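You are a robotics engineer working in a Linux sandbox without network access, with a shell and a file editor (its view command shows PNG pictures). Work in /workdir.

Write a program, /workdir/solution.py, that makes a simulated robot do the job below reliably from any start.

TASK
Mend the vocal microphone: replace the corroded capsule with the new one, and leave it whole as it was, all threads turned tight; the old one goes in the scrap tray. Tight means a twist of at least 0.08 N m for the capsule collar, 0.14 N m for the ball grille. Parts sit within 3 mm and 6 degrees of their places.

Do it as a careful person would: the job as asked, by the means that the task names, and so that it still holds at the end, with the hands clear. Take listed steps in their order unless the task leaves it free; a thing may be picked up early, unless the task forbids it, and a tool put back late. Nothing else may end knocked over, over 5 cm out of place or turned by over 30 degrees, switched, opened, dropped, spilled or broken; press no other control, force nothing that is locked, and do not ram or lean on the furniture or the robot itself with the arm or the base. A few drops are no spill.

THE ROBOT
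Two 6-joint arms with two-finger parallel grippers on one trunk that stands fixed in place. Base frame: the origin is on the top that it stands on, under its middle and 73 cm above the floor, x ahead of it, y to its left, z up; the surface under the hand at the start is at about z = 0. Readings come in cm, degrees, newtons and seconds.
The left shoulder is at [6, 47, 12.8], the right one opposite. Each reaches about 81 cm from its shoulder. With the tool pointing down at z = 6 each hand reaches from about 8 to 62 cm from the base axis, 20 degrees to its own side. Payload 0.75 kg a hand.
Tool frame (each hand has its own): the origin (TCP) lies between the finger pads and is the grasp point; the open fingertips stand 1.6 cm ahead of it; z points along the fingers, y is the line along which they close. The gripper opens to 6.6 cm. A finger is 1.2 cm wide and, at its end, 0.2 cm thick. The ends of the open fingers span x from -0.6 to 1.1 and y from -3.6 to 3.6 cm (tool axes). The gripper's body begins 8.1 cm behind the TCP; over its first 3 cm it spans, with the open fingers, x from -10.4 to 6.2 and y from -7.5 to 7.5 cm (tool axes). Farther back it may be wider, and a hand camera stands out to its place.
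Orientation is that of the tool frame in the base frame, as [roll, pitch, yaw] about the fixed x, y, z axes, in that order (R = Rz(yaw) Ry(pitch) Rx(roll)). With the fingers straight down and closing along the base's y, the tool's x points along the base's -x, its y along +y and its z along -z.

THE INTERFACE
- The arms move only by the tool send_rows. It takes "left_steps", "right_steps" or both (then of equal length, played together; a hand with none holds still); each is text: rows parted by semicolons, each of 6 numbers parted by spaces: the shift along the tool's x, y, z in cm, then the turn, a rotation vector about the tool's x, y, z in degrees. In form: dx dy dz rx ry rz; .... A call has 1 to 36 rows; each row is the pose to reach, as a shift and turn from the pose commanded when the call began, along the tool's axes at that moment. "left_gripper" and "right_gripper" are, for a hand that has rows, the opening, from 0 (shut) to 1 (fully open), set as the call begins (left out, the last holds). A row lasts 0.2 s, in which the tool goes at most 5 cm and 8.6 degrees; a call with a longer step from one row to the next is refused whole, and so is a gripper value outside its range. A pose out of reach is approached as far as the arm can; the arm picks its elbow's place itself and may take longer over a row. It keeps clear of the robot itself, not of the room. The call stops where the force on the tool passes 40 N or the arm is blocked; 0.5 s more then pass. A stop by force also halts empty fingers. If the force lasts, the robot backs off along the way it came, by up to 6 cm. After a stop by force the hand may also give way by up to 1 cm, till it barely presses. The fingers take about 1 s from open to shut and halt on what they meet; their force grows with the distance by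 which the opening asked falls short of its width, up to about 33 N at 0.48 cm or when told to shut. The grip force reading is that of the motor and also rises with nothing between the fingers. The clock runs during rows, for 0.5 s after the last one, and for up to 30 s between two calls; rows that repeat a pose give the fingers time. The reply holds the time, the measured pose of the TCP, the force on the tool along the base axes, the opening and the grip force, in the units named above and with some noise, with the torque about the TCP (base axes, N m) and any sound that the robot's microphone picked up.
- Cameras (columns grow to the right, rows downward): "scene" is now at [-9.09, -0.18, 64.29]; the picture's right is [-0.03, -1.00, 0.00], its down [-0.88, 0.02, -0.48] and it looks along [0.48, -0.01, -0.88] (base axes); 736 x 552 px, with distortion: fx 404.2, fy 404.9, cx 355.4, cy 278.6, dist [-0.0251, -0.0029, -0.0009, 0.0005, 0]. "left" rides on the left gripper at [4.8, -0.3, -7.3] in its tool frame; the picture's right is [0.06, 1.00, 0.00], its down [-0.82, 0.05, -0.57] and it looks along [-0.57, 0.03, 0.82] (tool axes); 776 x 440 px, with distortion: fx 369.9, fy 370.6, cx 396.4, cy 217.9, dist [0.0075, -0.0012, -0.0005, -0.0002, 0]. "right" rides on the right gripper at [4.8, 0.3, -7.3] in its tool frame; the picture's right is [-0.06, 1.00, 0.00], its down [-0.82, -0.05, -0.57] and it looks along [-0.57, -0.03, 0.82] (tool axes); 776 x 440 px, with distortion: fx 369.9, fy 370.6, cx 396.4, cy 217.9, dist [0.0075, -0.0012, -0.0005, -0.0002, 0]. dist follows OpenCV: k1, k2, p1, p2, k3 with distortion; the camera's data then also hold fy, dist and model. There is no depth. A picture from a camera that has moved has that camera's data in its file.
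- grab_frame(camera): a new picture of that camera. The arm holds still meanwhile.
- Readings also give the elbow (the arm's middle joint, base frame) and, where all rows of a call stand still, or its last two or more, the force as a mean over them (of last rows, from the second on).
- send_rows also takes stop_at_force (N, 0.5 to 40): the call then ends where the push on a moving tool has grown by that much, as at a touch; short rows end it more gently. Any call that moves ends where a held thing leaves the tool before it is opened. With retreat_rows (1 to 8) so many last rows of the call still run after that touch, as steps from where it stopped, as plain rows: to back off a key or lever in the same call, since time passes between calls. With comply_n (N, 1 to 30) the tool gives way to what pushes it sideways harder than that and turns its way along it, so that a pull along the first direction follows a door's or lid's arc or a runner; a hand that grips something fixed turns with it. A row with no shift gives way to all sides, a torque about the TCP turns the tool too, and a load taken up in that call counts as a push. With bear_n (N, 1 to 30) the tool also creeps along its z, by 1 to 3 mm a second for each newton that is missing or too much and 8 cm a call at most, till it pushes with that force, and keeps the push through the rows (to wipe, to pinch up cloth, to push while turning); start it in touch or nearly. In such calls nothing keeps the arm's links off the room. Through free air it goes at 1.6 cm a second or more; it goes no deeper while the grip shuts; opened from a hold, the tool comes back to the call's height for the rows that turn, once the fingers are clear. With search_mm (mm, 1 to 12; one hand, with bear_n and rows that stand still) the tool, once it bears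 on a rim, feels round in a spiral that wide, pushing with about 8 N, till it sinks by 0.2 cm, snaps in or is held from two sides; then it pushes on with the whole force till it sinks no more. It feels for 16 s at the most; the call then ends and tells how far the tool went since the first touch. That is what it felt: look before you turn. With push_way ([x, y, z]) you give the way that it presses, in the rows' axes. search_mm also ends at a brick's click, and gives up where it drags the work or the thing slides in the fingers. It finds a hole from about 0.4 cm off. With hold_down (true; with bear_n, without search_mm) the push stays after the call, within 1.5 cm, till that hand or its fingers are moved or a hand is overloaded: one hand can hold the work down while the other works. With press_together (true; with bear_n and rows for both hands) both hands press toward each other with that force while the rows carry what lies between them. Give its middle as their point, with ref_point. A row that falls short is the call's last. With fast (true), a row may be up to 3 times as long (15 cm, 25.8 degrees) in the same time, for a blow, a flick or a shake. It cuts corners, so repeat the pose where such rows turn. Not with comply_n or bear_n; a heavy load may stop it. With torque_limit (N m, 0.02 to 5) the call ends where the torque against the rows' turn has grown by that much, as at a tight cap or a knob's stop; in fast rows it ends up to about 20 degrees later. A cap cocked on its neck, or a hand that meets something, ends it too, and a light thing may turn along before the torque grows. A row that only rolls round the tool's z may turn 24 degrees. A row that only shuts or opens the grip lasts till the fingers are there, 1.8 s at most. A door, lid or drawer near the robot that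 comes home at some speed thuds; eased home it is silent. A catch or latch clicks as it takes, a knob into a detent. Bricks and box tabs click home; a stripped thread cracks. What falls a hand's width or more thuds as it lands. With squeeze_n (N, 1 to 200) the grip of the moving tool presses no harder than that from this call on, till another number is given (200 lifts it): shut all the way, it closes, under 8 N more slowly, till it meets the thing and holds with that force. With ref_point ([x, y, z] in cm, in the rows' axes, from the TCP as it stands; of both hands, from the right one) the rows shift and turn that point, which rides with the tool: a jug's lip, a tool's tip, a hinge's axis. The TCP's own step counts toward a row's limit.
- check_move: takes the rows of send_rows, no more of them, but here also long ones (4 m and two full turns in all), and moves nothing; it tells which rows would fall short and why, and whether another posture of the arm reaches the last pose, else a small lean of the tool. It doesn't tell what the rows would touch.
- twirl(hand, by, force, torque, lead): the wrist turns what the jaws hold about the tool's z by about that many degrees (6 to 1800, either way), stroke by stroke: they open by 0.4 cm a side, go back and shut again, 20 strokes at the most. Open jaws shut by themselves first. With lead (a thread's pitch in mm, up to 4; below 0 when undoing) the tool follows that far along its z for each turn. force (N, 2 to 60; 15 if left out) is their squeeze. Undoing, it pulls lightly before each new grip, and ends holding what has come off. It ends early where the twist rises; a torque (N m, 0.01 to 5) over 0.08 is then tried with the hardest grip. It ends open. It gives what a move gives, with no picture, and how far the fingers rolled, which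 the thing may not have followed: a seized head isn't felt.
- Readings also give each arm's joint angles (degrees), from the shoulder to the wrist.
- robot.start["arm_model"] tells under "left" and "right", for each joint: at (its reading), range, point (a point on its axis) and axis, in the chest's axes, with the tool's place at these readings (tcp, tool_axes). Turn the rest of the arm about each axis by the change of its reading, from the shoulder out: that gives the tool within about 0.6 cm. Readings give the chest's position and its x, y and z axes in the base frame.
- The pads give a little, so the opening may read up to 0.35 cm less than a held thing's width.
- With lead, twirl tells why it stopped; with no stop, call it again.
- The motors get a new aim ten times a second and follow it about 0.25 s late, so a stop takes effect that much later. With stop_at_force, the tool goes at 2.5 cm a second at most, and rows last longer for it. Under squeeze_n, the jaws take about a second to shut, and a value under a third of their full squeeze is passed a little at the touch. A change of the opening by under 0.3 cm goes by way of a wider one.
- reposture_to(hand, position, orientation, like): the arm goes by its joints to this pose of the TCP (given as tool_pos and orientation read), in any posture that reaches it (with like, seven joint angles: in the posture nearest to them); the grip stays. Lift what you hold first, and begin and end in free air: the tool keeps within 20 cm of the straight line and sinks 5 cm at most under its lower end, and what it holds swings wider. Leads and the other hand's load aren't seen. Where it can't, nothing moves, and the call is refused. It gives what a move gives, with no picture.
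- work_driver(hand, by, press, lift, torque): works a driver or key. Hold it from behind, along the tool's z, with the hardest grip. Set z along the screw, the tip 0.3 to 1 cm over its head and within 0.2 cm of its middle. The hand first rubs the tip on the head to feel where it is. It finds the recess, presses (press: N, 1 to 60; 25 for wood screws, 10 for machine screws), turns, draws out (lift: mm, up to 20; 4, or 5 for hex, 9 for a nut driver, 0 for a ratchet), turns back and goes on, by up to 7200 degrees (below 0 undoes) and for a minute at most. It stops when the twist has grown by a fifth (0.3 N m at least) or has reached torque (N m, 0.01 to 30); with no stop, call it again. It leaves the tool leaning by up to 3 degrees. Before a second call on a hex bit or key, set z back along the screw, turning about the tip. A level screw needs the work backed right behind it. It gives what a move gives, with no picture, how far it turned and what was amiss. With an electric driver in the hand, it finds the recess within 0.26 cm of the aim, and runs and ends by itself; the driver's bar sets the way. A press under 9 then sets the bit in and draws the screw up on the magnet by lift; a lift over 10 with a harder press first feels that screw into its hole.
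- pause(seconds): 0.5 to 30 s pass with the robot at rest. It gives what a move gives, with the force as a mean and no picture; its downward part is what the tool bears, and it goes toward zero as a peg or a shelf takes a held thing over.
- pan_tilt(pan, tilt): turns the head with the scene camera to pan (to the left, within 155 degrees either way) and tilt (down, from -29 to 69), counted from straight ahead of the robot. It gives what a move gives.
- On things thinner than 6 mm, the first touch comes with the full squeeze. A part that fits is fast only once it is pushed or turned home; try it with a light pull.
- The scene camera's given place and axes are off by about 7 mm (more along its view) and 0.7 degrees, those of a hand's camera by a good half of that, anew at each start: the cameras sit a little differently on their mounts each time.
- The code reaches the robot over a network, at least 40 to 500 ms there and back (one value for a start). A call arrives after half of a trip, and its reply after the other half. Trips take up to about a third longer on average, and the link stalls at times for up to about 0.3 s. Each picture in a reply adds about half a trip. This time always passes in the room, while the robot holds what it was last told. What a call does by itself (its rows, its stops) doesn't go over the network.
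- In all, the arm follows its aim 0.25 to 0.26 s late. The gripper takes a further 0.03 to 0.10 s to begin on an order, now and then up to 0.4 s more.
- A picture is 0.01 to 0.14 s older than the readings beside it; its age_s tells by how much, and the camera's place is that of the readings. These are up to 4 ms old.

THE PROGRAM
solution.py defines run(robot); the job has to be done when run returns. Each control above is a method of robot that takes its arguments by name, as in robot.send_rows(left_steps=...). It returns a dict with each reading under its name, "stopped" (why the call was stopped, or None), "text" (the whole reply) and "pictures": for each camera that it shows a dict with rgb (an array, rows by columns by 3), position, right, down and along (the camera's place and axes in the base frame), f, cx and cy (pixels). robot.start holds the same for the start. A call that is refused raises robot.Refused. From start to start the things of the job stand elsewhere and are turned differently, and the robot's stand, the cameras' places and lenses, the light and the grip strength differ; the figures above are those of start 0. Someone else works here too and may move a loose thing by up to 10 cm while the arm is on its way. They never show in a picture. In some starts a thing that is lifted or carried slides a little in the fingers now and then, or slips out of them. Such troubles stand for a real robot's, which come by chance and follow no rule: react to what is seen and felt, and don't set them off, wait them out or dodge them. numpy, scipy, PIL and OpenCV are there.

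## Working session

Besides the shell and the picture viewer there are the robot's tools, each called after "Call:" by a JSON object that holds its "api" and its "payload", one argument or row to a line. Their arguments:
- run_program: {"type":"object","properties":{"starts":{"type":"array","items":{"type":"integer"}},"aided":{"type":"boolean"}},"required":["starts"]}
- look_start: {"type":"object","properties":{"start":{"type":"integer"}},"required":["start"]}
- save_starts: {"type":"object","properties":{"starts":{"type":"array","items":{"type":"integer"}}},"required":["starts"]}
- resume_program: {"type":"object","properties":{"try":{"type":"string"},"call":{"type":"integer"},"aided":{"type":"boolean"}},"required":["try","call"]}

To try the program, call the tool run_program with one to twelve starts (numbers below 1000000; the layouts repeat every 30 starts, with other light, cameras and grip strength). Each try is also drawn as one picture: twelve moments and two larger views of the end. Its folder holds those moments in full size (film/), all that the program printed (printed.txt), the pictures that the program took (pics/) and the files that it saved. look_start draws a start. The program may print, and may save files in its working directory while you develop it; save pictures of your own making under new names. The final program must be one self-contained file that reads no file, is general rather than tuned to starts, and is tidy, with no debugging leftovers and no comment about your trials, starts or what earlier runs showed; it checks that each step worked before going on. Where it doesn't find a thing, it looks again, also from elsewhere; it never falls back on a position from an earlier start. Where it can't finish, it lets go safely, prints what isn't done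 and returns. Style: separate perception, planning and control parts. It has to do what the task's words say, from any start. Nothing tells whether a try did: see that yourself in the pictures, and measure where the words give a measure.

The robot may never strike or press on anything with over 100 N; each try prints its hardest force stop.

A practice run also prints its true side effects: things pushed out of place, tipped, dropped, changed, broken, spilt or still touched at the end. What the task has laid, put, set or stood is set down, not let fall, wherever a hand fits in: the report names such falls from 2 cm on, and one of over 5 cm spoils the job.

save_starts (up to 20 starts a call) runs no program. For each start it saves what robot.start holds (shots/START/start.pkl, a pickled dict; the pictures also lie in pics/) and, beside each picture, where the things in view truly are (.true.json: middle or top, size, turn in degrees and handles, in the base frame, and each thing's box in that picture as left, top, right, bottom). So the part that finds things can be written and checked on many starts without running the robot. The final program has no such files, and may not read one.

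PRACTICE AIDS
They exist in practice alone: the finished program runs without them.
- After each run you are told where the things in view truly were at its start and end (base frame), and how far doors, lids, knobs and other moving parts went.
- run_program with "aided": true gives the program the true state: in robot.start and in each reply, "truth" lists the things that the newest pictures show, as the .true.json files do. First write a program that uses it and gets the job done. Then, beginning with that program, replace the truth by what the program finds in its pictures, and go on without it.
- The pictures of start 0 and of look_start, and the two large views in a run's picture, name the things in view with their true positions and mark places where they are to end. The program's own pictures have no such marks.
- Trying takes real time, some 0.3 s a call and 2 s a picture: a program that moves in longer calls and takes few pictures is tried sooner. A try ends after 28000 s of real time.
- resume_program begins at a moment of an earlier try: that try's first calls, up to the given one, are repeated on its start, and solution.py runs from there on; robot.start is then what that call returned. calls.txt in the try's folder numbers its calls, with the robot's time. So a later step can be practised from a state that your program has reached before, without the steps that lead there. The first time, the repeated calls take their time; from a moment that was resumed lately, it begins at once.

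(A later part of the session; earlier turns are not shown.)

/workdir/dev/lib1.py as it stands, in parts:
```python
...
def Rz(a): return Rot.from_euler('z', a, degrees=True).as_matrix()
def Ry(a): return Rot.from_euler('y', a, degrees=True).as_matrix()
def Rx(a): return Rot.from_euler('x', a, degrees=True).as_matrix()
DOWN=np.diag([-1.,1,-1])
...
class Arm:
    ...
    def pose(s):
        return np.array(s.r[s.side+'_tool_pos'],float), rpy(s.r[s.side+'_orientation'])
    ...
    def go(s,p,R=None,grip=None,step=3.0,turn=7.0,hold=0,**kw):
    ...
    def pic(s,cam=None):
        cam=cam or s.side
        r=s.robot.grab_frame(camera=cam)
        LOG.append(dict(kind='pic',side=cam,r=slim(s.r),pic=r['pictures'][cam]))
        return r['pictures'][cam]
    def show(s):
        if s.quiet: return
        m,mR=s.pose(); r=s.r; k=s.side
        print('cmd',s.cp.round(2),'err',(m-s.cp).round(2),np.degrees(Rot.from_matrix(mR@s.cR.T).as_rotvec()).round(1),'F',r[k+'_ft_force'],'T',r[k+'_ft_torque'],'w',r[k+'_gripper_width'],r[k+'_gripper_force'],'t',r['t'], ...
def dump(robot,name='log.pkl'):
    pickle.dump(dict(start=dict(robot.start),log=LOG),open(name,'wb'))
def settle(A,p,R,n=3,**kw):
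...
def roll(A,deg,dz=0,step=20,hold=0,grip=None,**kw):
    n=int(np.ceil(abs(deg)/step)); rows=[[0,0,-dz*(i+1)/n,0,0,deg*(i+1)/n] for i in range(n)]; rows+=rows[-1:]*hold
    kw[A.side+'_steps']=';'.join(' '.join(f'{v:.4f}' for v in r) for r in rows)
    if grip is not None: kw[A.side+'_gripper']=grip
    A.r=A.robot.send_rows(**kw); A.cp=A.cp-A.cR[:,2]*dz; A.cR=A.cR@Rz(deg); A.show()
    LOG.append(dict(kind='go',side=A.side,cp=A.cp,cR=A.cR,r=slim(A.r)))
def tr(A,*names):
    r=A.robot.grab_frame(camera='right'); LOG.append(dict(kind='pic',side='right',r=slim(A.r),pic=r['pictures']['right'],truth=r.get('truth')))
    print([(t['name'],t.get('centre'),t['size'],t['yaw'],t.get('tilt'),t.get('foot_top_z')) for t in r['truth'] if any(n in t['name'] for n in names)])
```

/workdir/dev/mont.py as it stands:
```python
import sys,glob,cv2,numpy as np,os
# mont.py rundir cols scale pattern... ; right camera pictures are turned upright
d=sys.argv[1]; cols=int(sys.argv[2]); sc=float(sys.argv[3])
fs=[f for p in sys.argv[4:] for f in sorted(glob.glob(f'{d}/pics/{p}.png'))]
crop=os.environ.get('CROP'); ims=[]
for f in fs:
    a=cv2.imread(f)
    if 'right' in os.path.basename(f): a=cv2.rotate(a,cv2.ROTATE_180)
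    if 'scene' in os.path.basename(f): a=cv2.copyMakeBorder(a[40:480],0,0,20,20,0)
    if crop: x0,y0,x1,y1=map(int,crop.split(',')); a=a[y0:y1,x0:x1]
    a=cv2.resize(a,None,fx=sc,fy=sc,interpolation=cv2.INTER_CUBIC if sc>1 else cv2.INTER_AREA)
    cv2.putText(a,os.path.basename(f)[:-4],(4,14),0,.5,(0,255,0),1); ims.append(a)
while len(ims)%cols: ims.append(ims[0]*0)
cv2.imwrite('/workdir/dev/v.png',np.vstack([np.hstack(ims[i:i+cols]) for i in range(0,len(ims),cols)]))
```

Call:
{"api": "resume_program", "payload": {
  "try": "007_start8",
  "call": 30,
  "aided": true
}}

```text
start 8: the program ran to its end; ended at 196 s after 20 calls; force stops 0; side effects: none; picture: runs/008_start8/film.png
truly, at the start (base frame, cm): new capsule middle [16.3, 17.1, 2.0], turned 74.0 degrees; ball grille middle [19.8, 10.0, 15.1], turned -90.0 degrees; scrap tray top [12.6, -1.2, 0.4], turned -65.0 degrees; diffuser leaflet middle [56.7, -42.0, 13.3], turned -90.0 degrees; diffuser frame middle [27.3, -42.0, 1.6], turned -90.0 degrees; extra long block middle [40.8, -25.5, 5.3], turned -91.0 degrees; medium block middle [24.8, -58.5, 2.8], turned -99.0 degrees; microphone leaflet middle [42.6, 9.9, 13.3], turned -90.0 degrees; short block middle [32.8, -25.5, 1.5], turned -91.0 degrees; long block middle [24.8, -25.5, 4.0], turned -83.0 degrees; capsule stand middle [16.8, 23.0, 1.3], turned -90.0 degrees; extra long block middle [32.8, -17.5, 5.3], turned -85.0 degrees; short block middle [40.8, -17.5, 1.5], turned -94.0 degrees; long block middle [24.8, -17.5, 4.0], turned -94.0 degrees; short block middle [16.8, -25.5, 1.5], turned -83.0 degrees
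truly, at the end (base frame, cm): new capsule middle [16.3, 17.1, 2.0], turned 74.0 degrees; capsule collar middle [19.8, 10.0, 13.8], turned -90.0 degrees; ball grille middle [20.3, 11.3, 17.0], turned 19.0 degrees; corroded capsule middle [19.8, 10.0, 14.5], turned -89.0 degrees; scrap tray top [12.6, -1.2, 0.4], turned -65.0 degrees; scrap tray middle [12.6, -1.2, 1.4], turned -65.0 degrees; long block middle [24.8, -17.5, 4.0], turned -94.0 degrees; medium block middle [16.8, -17.5, 2.8], turned -88.0 degrees; extra long block middle [32.8, -17.5, 5.3], turned -85.0 degrees; microphone leaflet middle [42.6, 9.9, 13.3], turned -90.0 degrees; capsule stand middle [16.8, 23.0, 1.3], turned -90.0 degrees; long block middle [24.8, -25.5, 4.0], turned -83.0 degrees; short block middle [16.8, -25.5, 1.5], turned -83.0 degrees; short block middle [40.8, -17.5, 1.5], turned -94.0 degrees; short block middle [32.8, -25.5, 1.5], turned -91.0 degrees; extra long block middle [40.8, -25.5, 5.3], turned -91.0 degrees
cmd [19.86  9.94 16.49] err [ 0.02  0.09 -0.81] [ 1.1  0.3 -0.1] F [0.2, -2.0, -2.5] T [-0.01, -0.1, -0.03] w 6.56 0.1 t 172.9 None 
cmd [19.86  9.94 16.54] err [ 0.21  0.18 -0.77] [ 1.2  0.3 -0.1] F [1.1, -4.0, 0.5] T [0.19, 0.06, -0.03] w 4.87 19.2 t 177.6 None 
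cmd [19.86  9.94 17.74] err [ 0.13  0.19 -1.01] [1.  0.3 0. ] F [-0.1, -1.2, -3.6] T [-0.18, -0.06, 0.01] w 4.87 19.2 t 179.0 None 
[('capsule collar', [19.8, 10.0, 13.8], [2.8, 2.8, 1.3], -90.0, 0, [13.1, 14.4]), ('ball grille', [19.8, 10.0, 16.5], [5.2, 5.2, 5.8], 19.0, 0, [13.5, 19.4])]
cmd [19.86  9.94 16.59] err [-0.7  -1.18  0.19] [-2.3 -0.3 -3.7] F [4.2, -20.5, 0.4] T [0.02, 0.11, -0.34] w 4.17 18.0 t 189.6 None 
cmd [19.86  9.94 17.79] err [-0.76 -1.16 -0.24] [-1.8 -0.1 -2.7] F [1.9, -17.1, -4.0] T [-0.3, -0.01, -0.25] w 3.77 17.5 t 191.6 None 
[('capsule collar', [19.8, 10.0, 13.8], [2.8, 2.8, 1.3], -90.0, 0, [13.1, 14.4]), ('ball grille', [19.7, 10.5, 16.0], [5.2, 5.2, 5.8], 41.0, 10, [12.4, 19.5])]
cmd [19.86  9.94 20.79] err [-0.62 -0.52 -0.52] [-0.2  0.5 -1. ] F [1.2, -5.0, 2.8] T [0.18, 0.02, -0.02] w 0.64 0.0 t 193.8 stopped in row 6 (left hand): the held thing left the tool; the commanded pose is now the measured one 
[('capsule collar', [19.8, 10.0, 13.8], [2.8, 2.8, 1.3], -90.0, 0, [13.1, 14.4]), ('ball grille', [19.9, 11.4, 17.0], [5.2, 5.2, 5.8], 25.0, 30, [12.6, 21.3]), ('corroded capsule', [19.8, 10.0, 14.5], [2.2, 2.2, 3.9], -89.0, 0, [12.5, 16.4])]
cmd [19.86  9.94 23.79] err [-0.52 -0.33 -1.12] [ 0.2  0.7 -0.7] F [-1.9, 4.7, -3.7] T [-0.23, -0.04, -0.01] w 0.0 25.8 t 195.7 None 
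[('capsule collar', [19.8, 10.0, 13.8], [2.8, 2.8, 1.3], -90.0, 0, [13.1, 14.4]), ('ball grille', [20.3, 11.3, 17.0], [5.2, 5.2, 5.8], 19.0, 29, [12.7, 21.4]), ('corroded capsule', [19.8, 10.0, 14.5], [2.2, 2.2, 3.9], -89.0, 0, [12.5, 16.4])]
```

```bash
cd /workdir; ls runs/008_start8/pics/*.png | xargs -n1 basename | tr '\n' ' '; CROP=200,60,500,400 python3 dev/mont.py runs/008_start8 4 1.5 '*right'
```

```text
037_right.png 046_right.png 054_right.png 055_left.png 057_right.png 060_right.png 
```

View /workdir/dev/v.png

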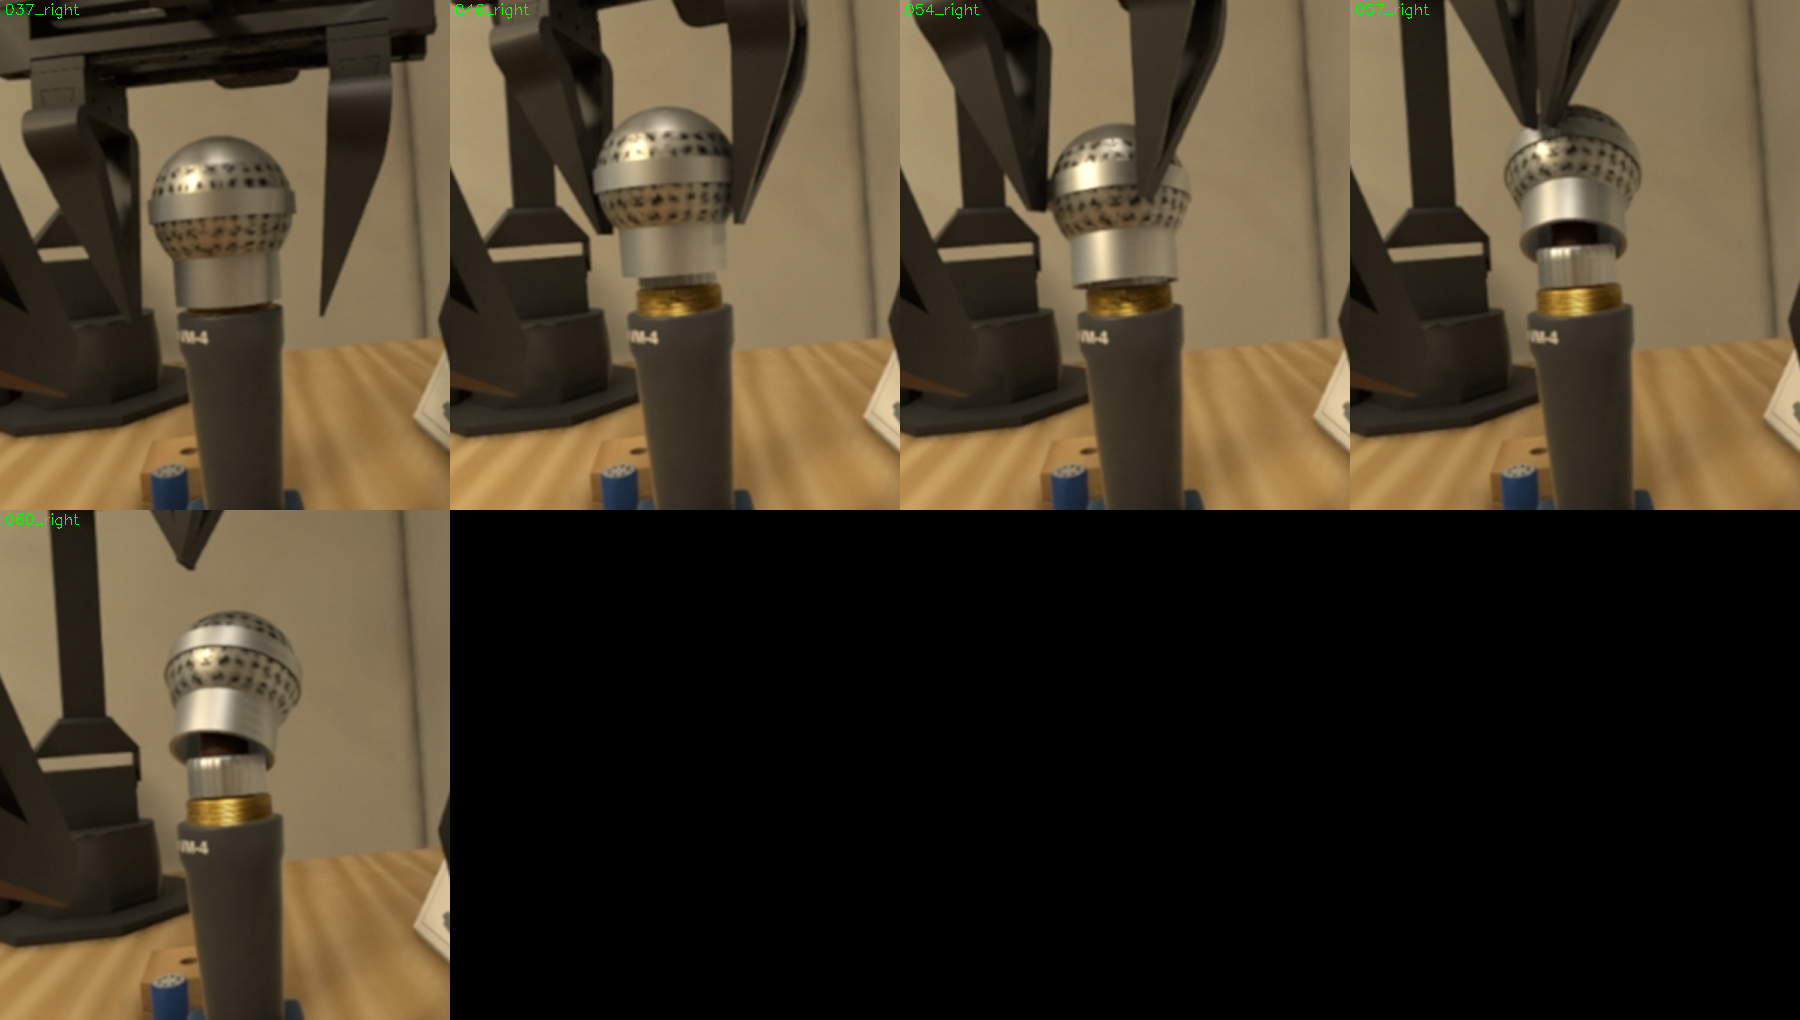

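```bash
cd /workdir; sed -n '29,42p' runs/008_start8/calls.txt | tr '\n' ';'; cat dev/lib1.py > solution.py; cat >> solution.py <<'E'
def run(robot):
    L=Arm(robot,'left'); O=Arm(robot,'right')
    M=np.array([19.85,10.05,0]); L.cp=L.cp+[0,-.1,.8]
    L.go(L.cp+[0,0,2],step=.4);tr(L,'grille','collar','foam','screen','corroded')
    L.go(L.cp+[0,0,3.5],step=.5);tr(L,'grille','collar','foam','screen','corroded')
    L.go(L.cp,Rz(-20)@DOWN); L.pic(); O.pic()
    L.go([26,20,22],Rz(-30)@DOWN); L.pic()
    L.go([27,24,6],Rz(-30)@DOWN); settle(L,[27,24,5],Rz(-30)@DOWN); L.pic()
    L.go(L.cp-[0,0,3],step=.2,stop_at_force=5); print(L.r['text'][:300]); L.pic(); L.cp,L.cR=L.pose()
    L.go(L.cp,grip=1,hold=5); L.go(L.cp+[0,0,6]); L.pic(); L.go(L.cp+[0,0,12]); L.pic(); tr(L,'grille','collar','foam','screen','corroded','filter')
    settle(L,M+[0,0,21],DOWN); L.pic(); O.pic()
    settle(L,M+[-4,0,19],Ry(-25)@DOWN); L.pic()
    print([t['name'] for t in L.r['truth']])
    dump(robot)
E
```

```text
29 164.5 s grab_frame;30 164.6 s grab_frame;31 170.4 s send_rows;32 171.3 s send_rows;33 172.1 s send_rows;34 172.9 s send_rows;35 175.3 s send_rows;36 177.6 s send_rows;37 179.0 s send_rows;38 179.1 s grab_frame;39 179.9 s send_rows;40 182.5 s send_rows;41 184.9 s send_rows;42 187.3 s send_rows;
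```

Call:
{"api": "resume_program", "payload": {
  "try": "008_start8",
  "call": 38,
  "aided": true
}}

```text
start 8: the program ran to its end; ended at 209 s after 34 calls; force stops 0; side effects: none; picture: runs/009_start8/film.png
truly, at the start (base frame, cm): new capsule middle [16.3, 17.1, 2.0], turned 74.0 degrees; ball grille middle [19.8, 10.0, 15.1], turned -90.0 degrees; scrap tray top [12.6, -1.2, 0.4], turned -65.0 degrees; diffuser leaflet middle [56.7, -42.0, 13.3], turned -90.0 degrees; diffuser frame middle [27.3, -42.0, 1.6], turned -90.0 degrees; extra long block middle [40.8, -25.5, 5.3], turned -91.0 degrees; medium block middle [24.8, -58.5, 2.8], turned -99.0 degrees; microphone leaflet middle [42.6, 9.9, 13.3], turned -90.0 degrees; short block middle [32.8, -25.5, 1.5], turned -91.0 degrees; long block middle [24.8, -25.5, 4.0], turned -83.0 degrees; capsule stand middle [16.8, 23.0, 1.3], turned -90.0 degrees; extra long block middle [32.8, -17.5, 5.3], turned -85.0 degrees; short block middle [40.8, -17.5, 1.5], turned -94.0 degrees; long block middle [24.8, -17.5, 4.0], turned -94.0 degrees; short block middle [16.8, -25.5, 1.5], turned -83.0 degrees
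truly, at the end (base frame, cm): pop filter middle [19.8, 10.0, 15.9], turned -90.0 degrees; new capsule middle [16.3, 17.1, 2.0], turned 74.0 degrees; capsule collar middle [19.8, 10.0, 13.8], turned -90.0 degrees; ball grille middle [26.7, 23.9, 2.9], turned -81.0 degrees; scrap tray top [12.6, -1.2, 0.4], turned -65.0 degrees; scrap tray middle [12.6, -1.2, 1.4], turned -65.0 degrees; long block middle [24.8, -17.5, 4.0], turned -94.0 degrees; medium block middle [16.8, -17.5, 2.8], turned -88.0 degrees; capsule stand middle [16.8, 23.0, 1.3], turned -90.0 degrees; extra long block middle [32.8, -17.5, 5.3], turned -85.0 degrees; microphone leaflet middle [42.6, 9.9, 13.3], turned -90.0 degrees; long block middle [24.8, -25.5, 4.0], turned -83.0 degrees; short block middle [16.8, -25.5, 1.5], turned -83.0 degrees; short block middle [40.8, -17.5, 1.5], turned -94.0 degrees; short block middle [32.8, -25.5, 1.5], turned -91.0 degrees; extra long block middle [40.8, -25.5, 5.3], turned -91.0 degrees
0.73] [-0.1 -0.1 -0.1] F [0.2, -1.2, -3.5] T [-0.17, -0.1, 0.0] w 4.88 19.9 t 182.8 None 
[('capsule collar', [19.8, 10.0, 13.8], [2.8, 2.8, 1.3], -90.0, 0, [13.1, 14.4]), ('ball grille', [19.6, 9.9, 22.1], [5.2, 5.2, 5.8], 19.0, 0, [19.1, 25.0])]
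cmd [20.01 10.03 23.04] err [-0.08  0.01 -0.17] [-0.5 -0.2  0.4] F [1.3, -2.9, 0.1] T [0.03, 0.02, 0.0] w 4.88 19.4 t 186.1 None 
cmd [26. 20. 22.] err [-0.21 -0.18 -0.02] [-0.5 -0.1  0.3] F [3.2, -5.4, 1.9] T [0.18, 0.07, 0.03] w 4.88 19.1 t 187.7 None 
cmd [27. 24.  6.] err [ 0.19 -0.37  0.43] [-1.6 -0.5  0.1] F [0.9, -0.4, 2.4] T [0.17, 0.06, -0.04] w 4.88 19.5 t 189.6 None 
cmd [26.8  24.55  4.74] err [ 0.05 -0.46  0.12] [-1.8 -0.5 -0.2] F [-1.0, 1.0, 0.2] T [-0.18, -0.08, 0.02] w 4.88 19.1 t 192.7 None 
cmd [26.8  24.55  1.74] err [ 0.06 -0.67  1.42] [-1.6 -0.3 -0.3] F [-0.4, 0.8, -0.4] T [-0.22, -0.1, 0.02] w 4.88 19.6 t 195.7 stopped in row 12 (left hand): the force on the tool changed by as much as was asked; the commanded pose now lies on the row's line, as far along as the tool got 
t: 195.7
left_tool_pos: [26.86, 23.88, 3.16]
left_orientation: [179.6, -0.6, 149.7]
left_ft_force: [-0.4, 0.8, -0.4]
left_ft_torque: [-0.22, -0.1, 0.02]
left_gripper_width: 4.88
left_gripper_force: 19.6
left_joint angles: [48.1, 4.4, 0.0, 125.1, -0.2, 51.2, 17.9]
left_elbow: [11.23, 40.91, 42.15]
ri
cmd [26.86 23.88  3.16] err [-0.02  0.05  0.03] [0.2 0.1 0.1] F [0.3, -0.7, -0.8] T [-0.1, -0.15, -0.04] w 6.56 0.1 t 197.8 None 
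cmd [26.86 23.88  9.16] err [-0.08  0.19 -0.57] [0.9 0.8 0.3] F [-0.9, -0.7, -3.8] T [-0.06, -0.13, -0.05] w 6.56 0.1 t 198.7 None 
cmd [26.86 23.88 21.16] err [-0.02  0.21 -0.78] [0.8 0.7 0.4] F [0.8, -0.4, -3.0] T [-0.12, -0.14, 0.03] w 6.56 0.1 t 200.2 None 
[('pop filter', [19.8, 10.0, 15.9], [2.8, 2.8, 2.9], -90.0, 0, [14.4, 17.3]), ('capsule collar', [19.8, 10.0, 13.8], [2.8, 2.8, 1.3], -90.0, 0, [13.1, 14.4]), ('ball grille', [26.7, 23.9, 2.9], [5.2, 5.2, 5.8], -81.0, 0, [0.0, 5.8])]
cmd [19.91  9.75 21.28] err [-0.04  0.1  -0.19] [ 0.5 -0.1  0.3] F [-0.1, -1.8, 1.4] T [0.09, 0.05, 0.02] w 6.56 0.1 t 204.8 None 
cmd [16.02 10.07 19.53] err [-0.14  0.06 -0.55] [ 1.5 -0.1  0.6] F [0.3, -3.5, -0.7] T [0.0, 0.08, -0.03] w 6.56 0.1 t 208.7 None 
['pop filter', 'new capsule', 'capsule collar', 'ball grille', 'scrap tray', 'scrap tray', 'long block', 'medium block', 'capsule stand', 'extra long block', 'microphone leaflet', 'long block', 'short block', 'short block', 'short block', 'extra long block']
```

```bash
cd /workdir; python3 dev/mont.py runs/009_start8 3 0.8 '*'
```

```text
(no output)
```

View /workdir/dev/v.png

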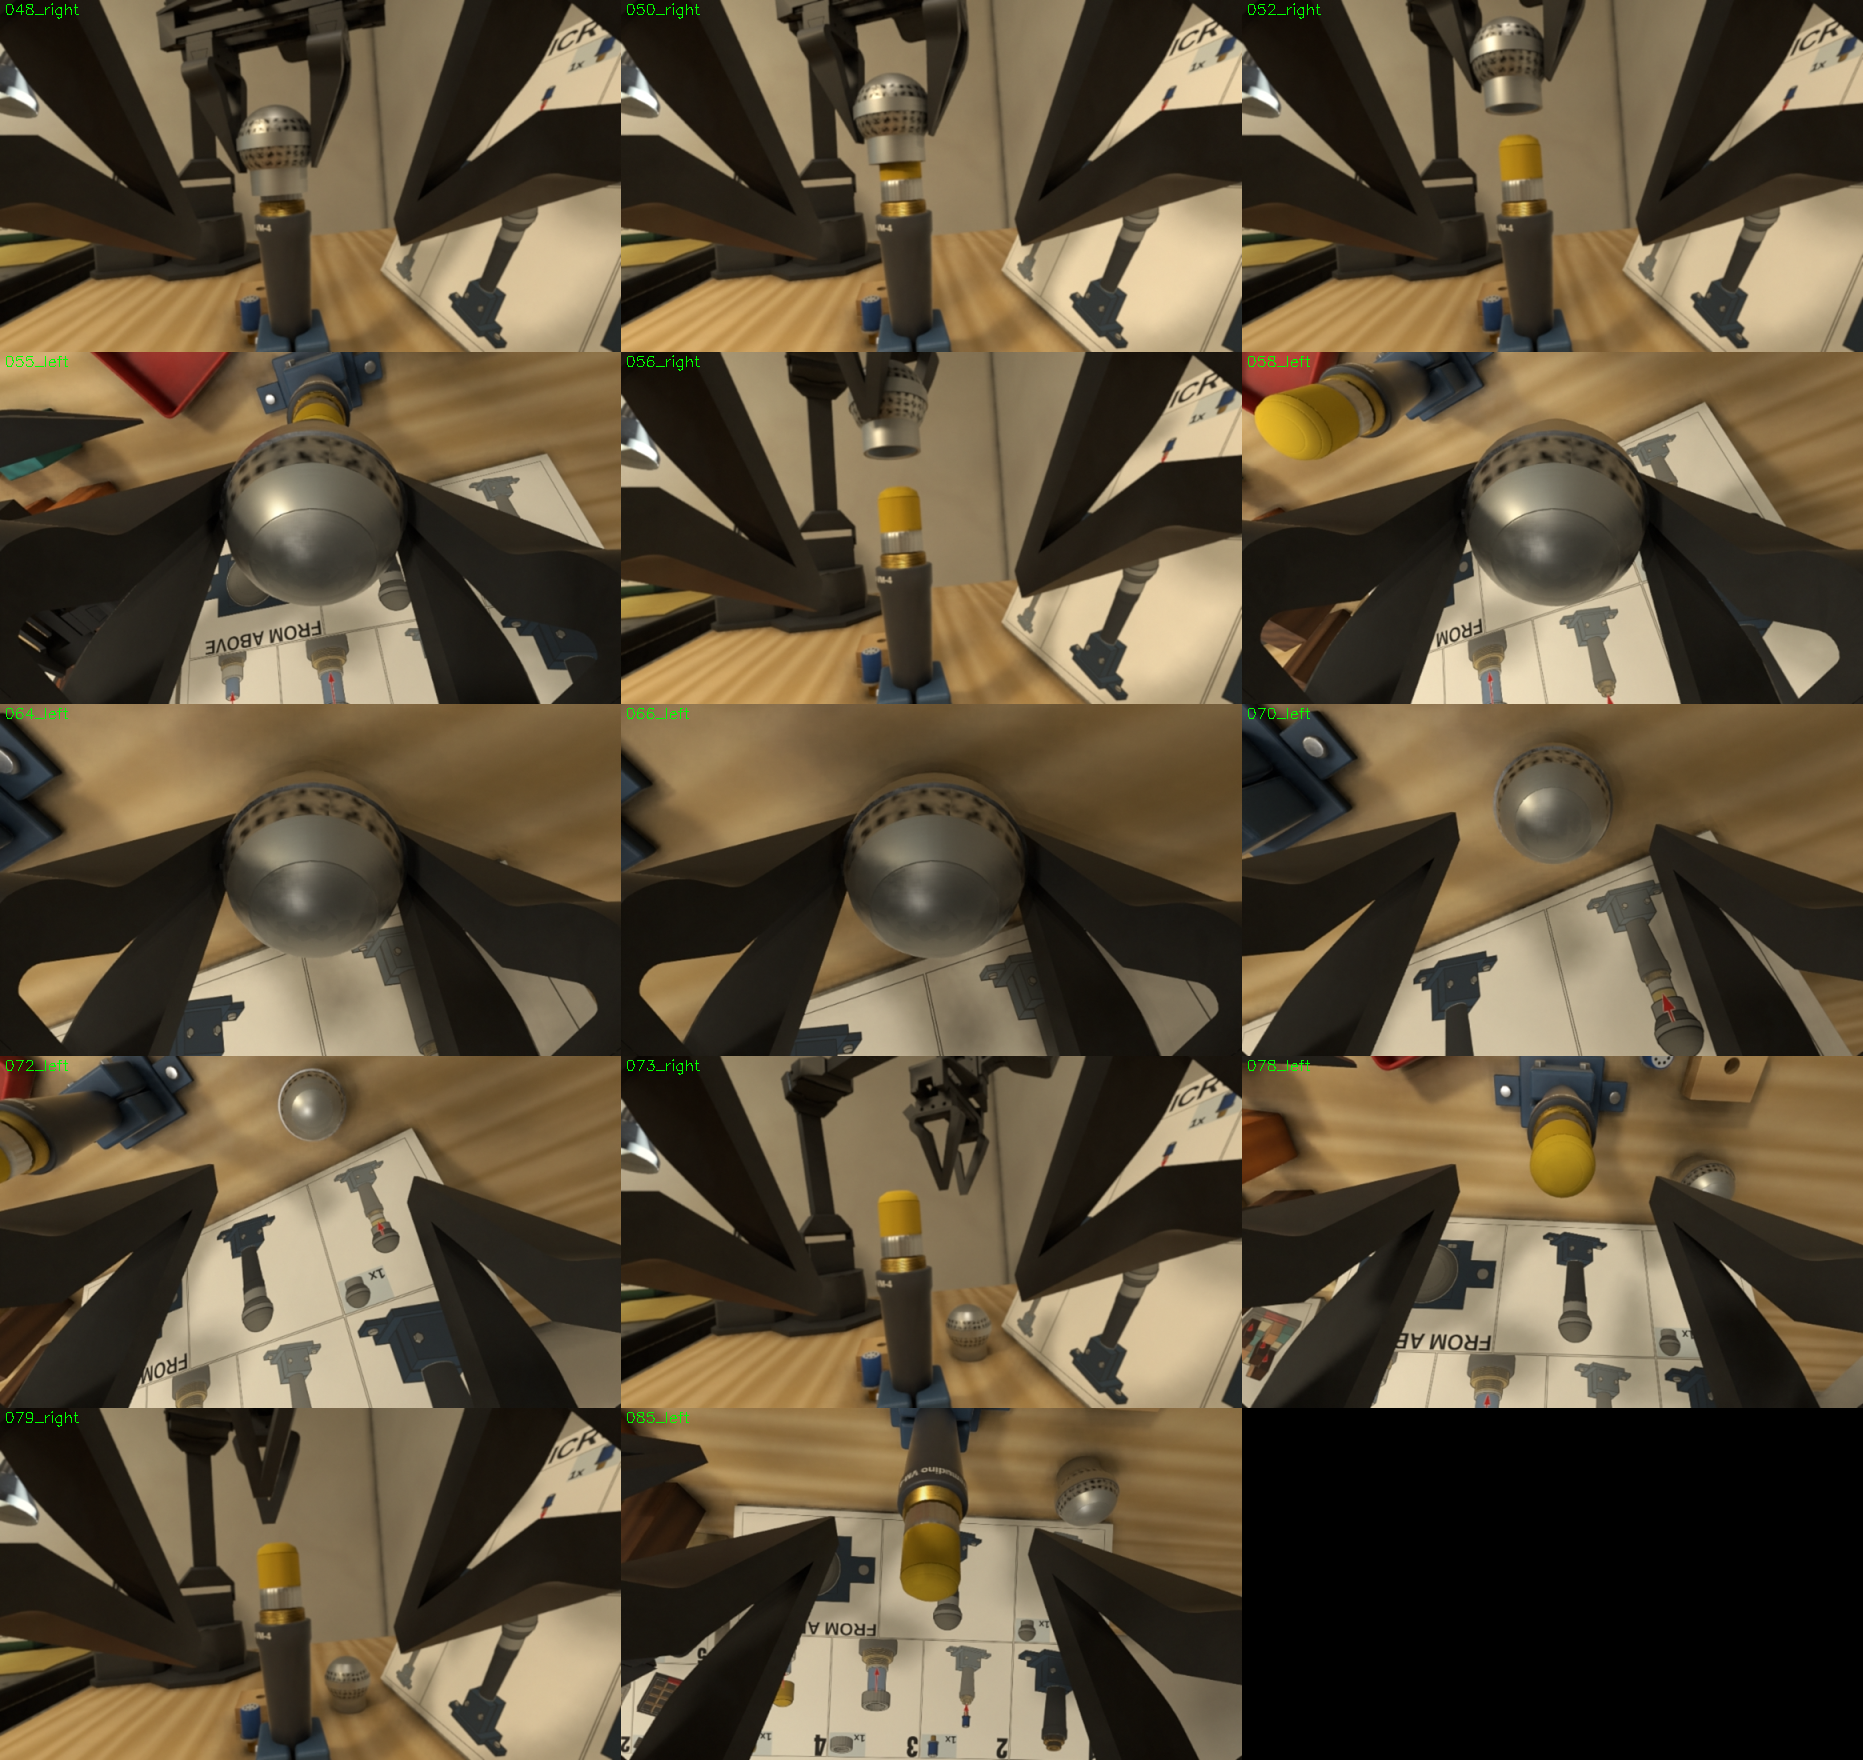

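```bash
cd /workdir; tail -1 runs/009_start8/calls.txt; sed -i 's/^    print(\[(t\[.name.\],t.get/    print([(t["name"][:8],t.get/' dev/lib1.py; cat dev/lib1.py > solution.py; cat >> solution.py <<'E'
def run(robot):
    L=Arm(robot,'left'); O=Arm(robot,'right'); O.quiet=True
    M=np.array([19.85,10.05,0]); Ro=Rx(55)@Rz(90)@DOWN
    def close():
        O.go(M+[0,-4.5,14],Ro); O.pic(); O.go(M+[0,-9,14],Ro)
    def put(p,z):
        L.quiet=True
        L.go([L.cp[0],L.cp[1],21]); L.go([p[0],p[1],21],Rz(-30)@DOWN); L.go([p[0],p[1],z+3]); settle(L,[p[0],p[1],z+1],Rz(-30)@DOWN,n=1); L.pic(); L.quiet=False
        L.go(L.cp-[0,0,2.5],step=.2,stop_at_force=6); L.cp,L.cR=L.pose(); print(L.cp); L.quiet=True
        L.go(L.cp,grip=1,hold=5); L.go(L.cp+[0,0,4]); L.pic(); L.go([p[0],p[1],22]); L.quiet=False
    L.go(M+[0,0,22],DOWN); close()
    settle(L,M+[0,0,16.2],DOWN); L.pic()
    L.go(L.cp,grip=0,hold=5,squeeze_n=8); L.pic(); O.pic()
    L.go(L.cp+[0,0,2],step=.3); L.go(L.cp+[0,0,3],step=.5); tr(L,'filter','corroded'); L.pic()
    put([25,30],1.8); close()
    L.go(M+[0,0,22],DOWN); settle(L,M+[0,0,19],DOWN); L.pic()
    settle(L,M+[0,0,14.8],Rz(-100)@DOWN); L.pic()
    for i in range(12):
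        L.quiet=True
        L.go(L.cp,grip=0,hold=5,squeeze_n=20)
        roll(L,-170,dz=.04); p=L.cp.copy(); z0=L.pose()[0][2]
        L.go(p+[0,0,.9],step=.3); L.show(); print(round(L.pose()[0][2]-z0,2),L.r['left_gripper_width'],end=' '); tr(L,'collar')
        if L.pose()[0][2]-z0>0.35: break
        L.go(p); L.go(L.cp,grip=.6,hold=3); roll(L,170)
    L.quiet=False
    L.go(L.cp+[0,0,4],step=.4); tr(L,'collar','corroded'); L.pic()
    put([19,32],1.7); close()
    L.go(M+[0,0,22],DOWN); settle(L,M+[0,0,19],DOWN); L.pic()
    settle(L,M+[0,0,15.9],DOWN)
    L.go(L.cp,grip=0,hold=5,squeeze_n=20); L.pic()
    L.go(L.cp+[0,0,2],step=.3); L.go(L.cp+[0,0,2],step=.5); tr(L,'corroded'); L.pic()
    put([11,27],3.4); close()
    L.go(M+[0,0,22],DOWN); settle(L,M+[0,0,16],DOWN); L.pic()
    dump(robot)
E
```

```text
72 208.8 s grab_frame
```

Call:
{"api": "resume_program", "payload": {
  "try": "009_start8",
  "call": 72,
  "aided": true
}}

```text
start 8: the program ran to its end; ended at 443 s after 178 calls; force stops 2, the hardest at 56 N; side effects: none; picture: runs/010_start8/film.png
truly, at the start (base frame, cm): new capsule middle [16.3, 17.1, 2.0], turned 74.0 degrees; ball grille middle [19.8, 10.0, 15.1], turned -90.0 degrees; scrap tray top [12.6, -1.2, 0.4], turned -65.0 degrees; diffuser leaflet middle [56.7, -42.0, 13.3], turned -90.0 degrees; diffuser frame middle [27.3, -42.0, 1.6], turned -90.0 degrees; extra long block middle [40.8, -25.5, 5.3], turned -91.0 degrees; medium block middle [24.8, -58.5, 2.8], turned -99.0 degrees; microphone leaflet middle [42.6, 9.9, 13.3], turned -90.0 degrees; short block middle [32.8, -25.5, 1.5], turned -91.0 degrees; long block middle [24.8, -25.5, 4.0], turned -83.0 degrees; capsule stand middle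 [16.8, 23.0, 1.3], turned -90.0 degrees; extra long block middle [32.8, -17.5, 5.3], turned -85.0 degrees; short block middle [40.8, -17.5, 1.5], turned -94.0 degrees; long block middle [24.8, -17.5, 4.0], turned -94.0 degrees; short block middle [16.8, -25.5, 1.5], turned -83.0 degrees
truly, at the end (base frame, cm): pop filter middle [25.4, 29.4, 1.5], turned -117.0 degrees; new capsule middle [16.3, 17.1, 2.0], turned 74.0 degrees; capsule collar middle [19.8, 10.0, 13.9], turned -173.0 degrees; ball grille middle [26.7, 23.9, 2.9], turned -81.0 degrees; corroded capsule middle [19.8, 10.0, 14.5], turned -90.0 degrees; scrap tray top [12.6, -1.2, 0.4], turned -65.0 degrees; scrap tray middle [12.6, -1.2, 1.4], turned -65.0 degrees; capsule stand middle [16.8, 23.0, 1.3], turned -90.0 degrees; medium block middle [16.8, -17.5, 2.8], turned -88.0 degrees; long block middle [24.8, -17.5, 4.0], turned -94.0 degrees; microphone leaflet middle [42.6, 9.9, 13.3], turned -90.0 degrees; extra long block middle [32.8, -17.5, 5.3], turned -85.0 degrees; short block middle [16.8, -25.5, 1.5], turned -83.0 degrees; long block middle [24.8, -25.5, 4.0], turned -83.0 degrees; short block middle [40.8, -17.5, 1.5], turned -94.0 degrees; extra long block middle [40.8, -25.5, 5.3], turned -91.0 degrees
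124.0, 0, [13.2, 14.5])]
0.04 2.65 [('capsule ', [19.8, 10.0, 13.9], [2.8, 2.8, 1.3], -95.0, 0, [13.2, 14.5])]
0.11 2.68 [('capsule ', [19.8, 10.0, 13.9], [2.8, 2.8, 1.3], -65.0, 0, [13.2, 14.5])]
0.15 2.67 [('capsule ', [19.8, 10.0, 13.9], [2.8, 2.8, 1.3], -35.0, 0, [13.2, 14.6])]
0.04 2.63 [('capsule ', [19.8, 10.0, 13.9], [2.8, 2.8, 1.3], -34.0, 0, [13.2, 14.6])]
cmd [15.4   8.71 17.74] err [5.94 1.93 0.95] [-1.1 -1.5 15.5] F [0.0, -1.7, -4.1] T [-0.18, -0.05, 0.02] w 4.03 0.0 t 390.4 None 
[('capsule ', [19.8, 10.0, 13.9], [2.8, 2.8, 1.3], -178.0, 0, [13.2, 14.5]), ('corroded', [19.8, 10.0, 14.5], [2.2, 2.2, 3.9], -90.0, 0, [12.5, 16.4])]
cmd [18.86 30.95 -0.96] err [0.57 1.13 2.61] [-3.  -1.8 15.9] F [-0.5, -0.8, 4.5] T [0.06, -0.14, -0.02] w 4.03 0.0 t 400.6 stopped in row 9 (left hand): the force on the tool changed by as much as was asked; the commanded pose now lies on the row's line, as far along as the tool got 
[19.43 32.08  1.65]
cmd [19.85 10.05 22.  ] err [-0.2   0.27 -0.28] [ 0.5  0.2 -0.4] F [-3.2, 5.2, -2.7] T [-0.14, -0.03, -0.04] w 6.6 0.0 t 410.6 None 
cmd [20.11 10.11 19.15] err [-0.28 -0.04 -0.37] [0.4 0.2 0.1] F [-0.1, 1.1, -1.0] T [-0.18, -0.06, 0.01] w 6.6 0.1 t 413.7 None 
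cmd [20.25 10.   16.28] err [-0.39  0.14 -0.62] [ 0.6  0.3 -0.2] F [-1.5, 3.3, -1.9] T [-0.16, 0.01, -0.01] w 6.6 0.1 t 417.1 None 
cmd [20.25 10.   16.28] err [-0.38  0.12 -0.59] [ 0.6  0.3 -0.2] F [-2.6, 3.8, -1.2] T [-0.22, -0.04, 0.03] w 2.73 18.0 t 420.3 None 
cmd [20.25 10.   18.28] err [-0.25  0.11 -1.56] [ 1.3  0.5 -0.2] F [0.4, -3.0, 5.7] T [0.21, 0.13, -0.01] w 1.68 13.5 t 422.2 stopped in row 7 (left hand): the held thing left the tool; the commanded pose is now the measured one 
cmd [20.25 10.   20.28] err [-0.33  0.12 -2.69] [ 2.2  0.9 -0.3] F [-0.7, 3.4, -15.0] T [-0.28, -0.07, 0.01] w 1.68 19.7 t 423.6 None 
[('corroded', [19.8, 10.0, 14.6], [2.2, 2.2, 3.9], -90.0, 0, [12.6, 16.5])]
cmd [ 3.94 40.37 -9.08] err [ 15.82 -29.95  27.21] [-8.1 -0.4 52.8] F [-0.6, 1.9, -2.2] T [-0.21, 0.0, -0.02] w 0.04 7.0 t 429.8 stopped in row 4 (left hand): the force on the tool changed by as much as was asked; the commanded pose now lies on the row's line, as far along as the tool got 
[19.76 10.42 18.13]
cmd [19.85 10.05 22.  ] err [-0.14  0.26 -0.03] [-0.   0.1  0.7] F [-1.9, 5.9, -4.2] T [-0.16, -0.05, 0.05] w 6.56 0.1 t 439.4 None 
cmd [19.91 10.03 15.76] err [-0.13  0.15 -0.02] [0.2 0.1 0.7] F [-2.2, 6.4, -2.6] T [-0.17, -0.06, 0.04] w 6.56 0.0 t 442.7 None
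```

```bash
cd /workdir; cut -c1-220 runs/010_start8/printed.txt | head -32;  ls runs/010_start8/pics/*.png | xargs -n1 basename | tr '\n' ' '; CROP=230,0,560,330 python3 dev/mont.py runs/010_start8 5 1.1 '*left'
```

```text
cmd [19.85 10.05 22.  ] err [0.22 0.33 0.56] [-1.3 -0.2 -0.2] F [-2.2, 5.8, -2.5] T [-0.13, -0.13, 0.0] w 6.57 0.1 t 210.2 None 
cmd [19.53 10.09 15.51] err [ 0.22 -0.02  0.54] [-1.5 -0.2 -0.1] F [-0.3, 1.6, -0.7] T [-0.23, 0.01, -0.02] w 6.57 0.0 t 215.8 None 
cmd [19.53 10.09 15.51] err [-0.    0.02  0.51] [-1.1 -0.1 -0.4] F [-0.6, 0.5, 0.3] T [-0.06, 0.02, 0.03] w 2.61 8.8 t 220.7 None 
cmd [19.53 10.09 17.51] err [ 0.02  0.05 -0.2 ] [-0.4  0.2 -0.4] F [-0.1, 0.7, -3.6] T [-0.22, -0.02, -0.03] w 2.58 7.8 t 222.8 None 
cmd [19.53 10.09 20.51] err [ 0.07  0.16 -0.61] [ 0.   0.3 -0.3] F [-0.2, -0.8, -4.0] T [-0.21, -0.03, 0.0] w 2.58 7.1 t 224.6 None 
[('pop filt', [19.9, 10.1, 19.8], [2.8, 2.8, 2.9], -87.0, 1, [18.3, 21.3]), ('corroded', [19.8, 10.0, 14.5], [2.2, 2.2, 3.9], -90.0, 0, [12.5, 16.4])]
cmd [24.69 30.41  0.05] err [ 0.29 -0.63  1.6 ] [-1.9  0.1 -0.3] F [2.1, -1.3, 2.5] T [-0.12, -0.18, 0.06] w 2.59 7.5 t 233.4 stopped in row 9 (left hand): the force on the tool changed by as much as was asked; the comma
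[24.98 29.78  1.65]
cmd [19.85 10.05 22.  ] err [-0.09  0.03 -0.39] [ 0.8  0.1 -0.2] F [-1.5, 6.5, -3.3] T [-0.13, -0.05, -0.04] w 6.55 0.1 t 242.5 None 
cmd [19.98 10.35 19.86] err [-0.14 -0.26 -0.85] [1.6 0.1 0.2] F [2.3, -6.6, 1.5] T [0.13, -0.01, 0.02] w 6.55 0.0 t 245.6 None 
cmd [15.39  8.73 13.26] err [6.14 1.77 1.86] [-2.2 -1.8 15.6] F [0.1, 1.3, 0.2] T [-0.46, 0.03, 0.0] w 6.55 0.1 t 251.9 stopped in row 1 (left hand): the arm was blocked (hand on the other arm); the commanded pose is now
0.23 2.54 [('capsule ', [19.8, 10.0, 13.8], [2.8, 2.8, 1.3], 71.0, 0, [13.2, 14.5])]
0.12 2.63 [('capsule ', [19.8, 10.0, 13.8], [2.8, 2.8, 1.3], 86.0, 0, [13.2, 14.5])]
0.07 2.67 [('capsule ', [19.8, 10.0, 13.8], [2.8, 2.8, 1.3], 115.0, 0, [13.2, 14.5])]
0.21 2.67 [('capsule ', [19.8, 10.0, 13.9], [2.8, 2.8, 1.3], 145.0, 0, [13.2, 14.5])]
0.12 2.66 [('capsule ', [19.8, 10.0, 13.9], [2.8, 2.8, 1.3], 175.0, 0, [13.2, 14.5])]
0.18 2.67 [('capsule ', [19.8, 10.0, 13.9], [2.8, 2.8, 1.3], -155.0, 0, [13.2, 14.5])]
0.15 2.68 [('capsule ', [19.8, 10.0, 13.9], [2.8, 2.8, 1.3], -125.0, 0, [13.2, 14.5])]
0.01 2.63 [('capsule ', [19.8, 10.0, 13.9], [2.8, 2.8, 1.3], -124.0, 0, [13.2, 14.5])]
0.04 2.65 [('capsule ', [19.8, 10.0, 13.9], [2.8, 2.8, 1.3], -95.0, 0, [13.2, 14.5])]
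0.11 2.68 [('capsule ', [19.8, 10.0, 13.9], [2.8, 2.8, 1.3], -65.0, 0, [13.2, 14.5])]
0.15 2.67 [('capsule ', [19.8, 10.0, 13.9], [2.8, 2.8, 1.3], -35.0, 0, [13.2, 14.6])]
0.04 2.63 [('capsule ', [19.8, 10.0, 13.9], [2.8, 2.8, 1.3], -34.0, 0, [13.2, 14.6])]
cmd [15.4   8.71 17.74] err [5.94 1.93 0.95] [-1.1 -1.5 15.5] F [0.0, -1.7, -4.1] T [-0.18, -0.05, 0.02] w 4.03 0.0 t 390.4 None 
[('capsule ', [19.8, 10.0, 13.9], [2.8, 2.8, 1.3], -178.0, 0, [13.2, 14.5]), ('corroded', [19.8, 10.0, 14.5], [2.2, 2.2, 3.9], -90.0, 0, [12.5, 16.4])]
cmd [18.86 30.95 -0.96] err [0.57 1.13 2.61] [-3.  -1.8 15.9] F [-0.5, -0.8, 4.5] T [0.06, -0.14, -0.02] w 4.03 0.0 t 400.6 stopped in row 9 (left hand): the force on the tool changed by as much as was asked; the command
[19.43 32.08  1.65]
cmd [19.85 10.05 22.  ] err [-0.2   0.27 -0.28] [ 0.5  0.2 -0.4] F [-3.2, 5.2, -2.7] T [-0.14, -0.03, -0.04] w 6.6 0.0 t 410.6 None 
cmd [20.11 10.11 19.15] err [-0.28 -0.04 -0.37] [0.4 0.2 0.1] F [-0.1, 1.1, -1.0] T [-0.18, -0.06, 0.01] w 6.6 0.1 t 413.7 None 
cmd [20.25 10.   16.28] err [-0.39  0.14 -0.62] [ 0.6  0.3 -0.2] F [-1.5, 3.3, -1.9] T [-0.16, 0.01, -0.01] w 6.6 0.1 t 417.1 None 
cmd [20.25 10.   16.28] err [-0.38  0.12 -0.59] [ 0.6  0.3 -0.2] F [-2.6, 3.8, -1.2] T [-0.22, -0.04, 0.03] w 2.73 18.0 t 420.3 None 
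cmd [20.25 10.   18.28] err [-0.25  0.11 -1.56] [ 1.3  0.5 -0.2] F [0.4, -3.0, 5.7] T [0.21, 0.13, -0.01] w 1.68 13.5 t 422.2 stopped in row 7 (left hand): the held thing left the tool; the commanded pose is now the meas
086_left.png 090_right.png 096_left.png 098_left.png 099_right.png 103_right.png 104_left.png 110_left.png 115_left.png 118_right.png 125_left.png 131_left.png 135_right.png 143_right.png 151_right.png 159_right.png 166_right.png 174_right.png 182_right.png 189_right.png 197_right.png 204_right.png 212_right.png 220_right.png 225_right.png 226_left.png 232_left.png 237_left.png 240_right.png 247_left.png 253_left.png 256_right.png 257_left.png 264_left.png 268_left.png 271_right.png 278_left.png 
```

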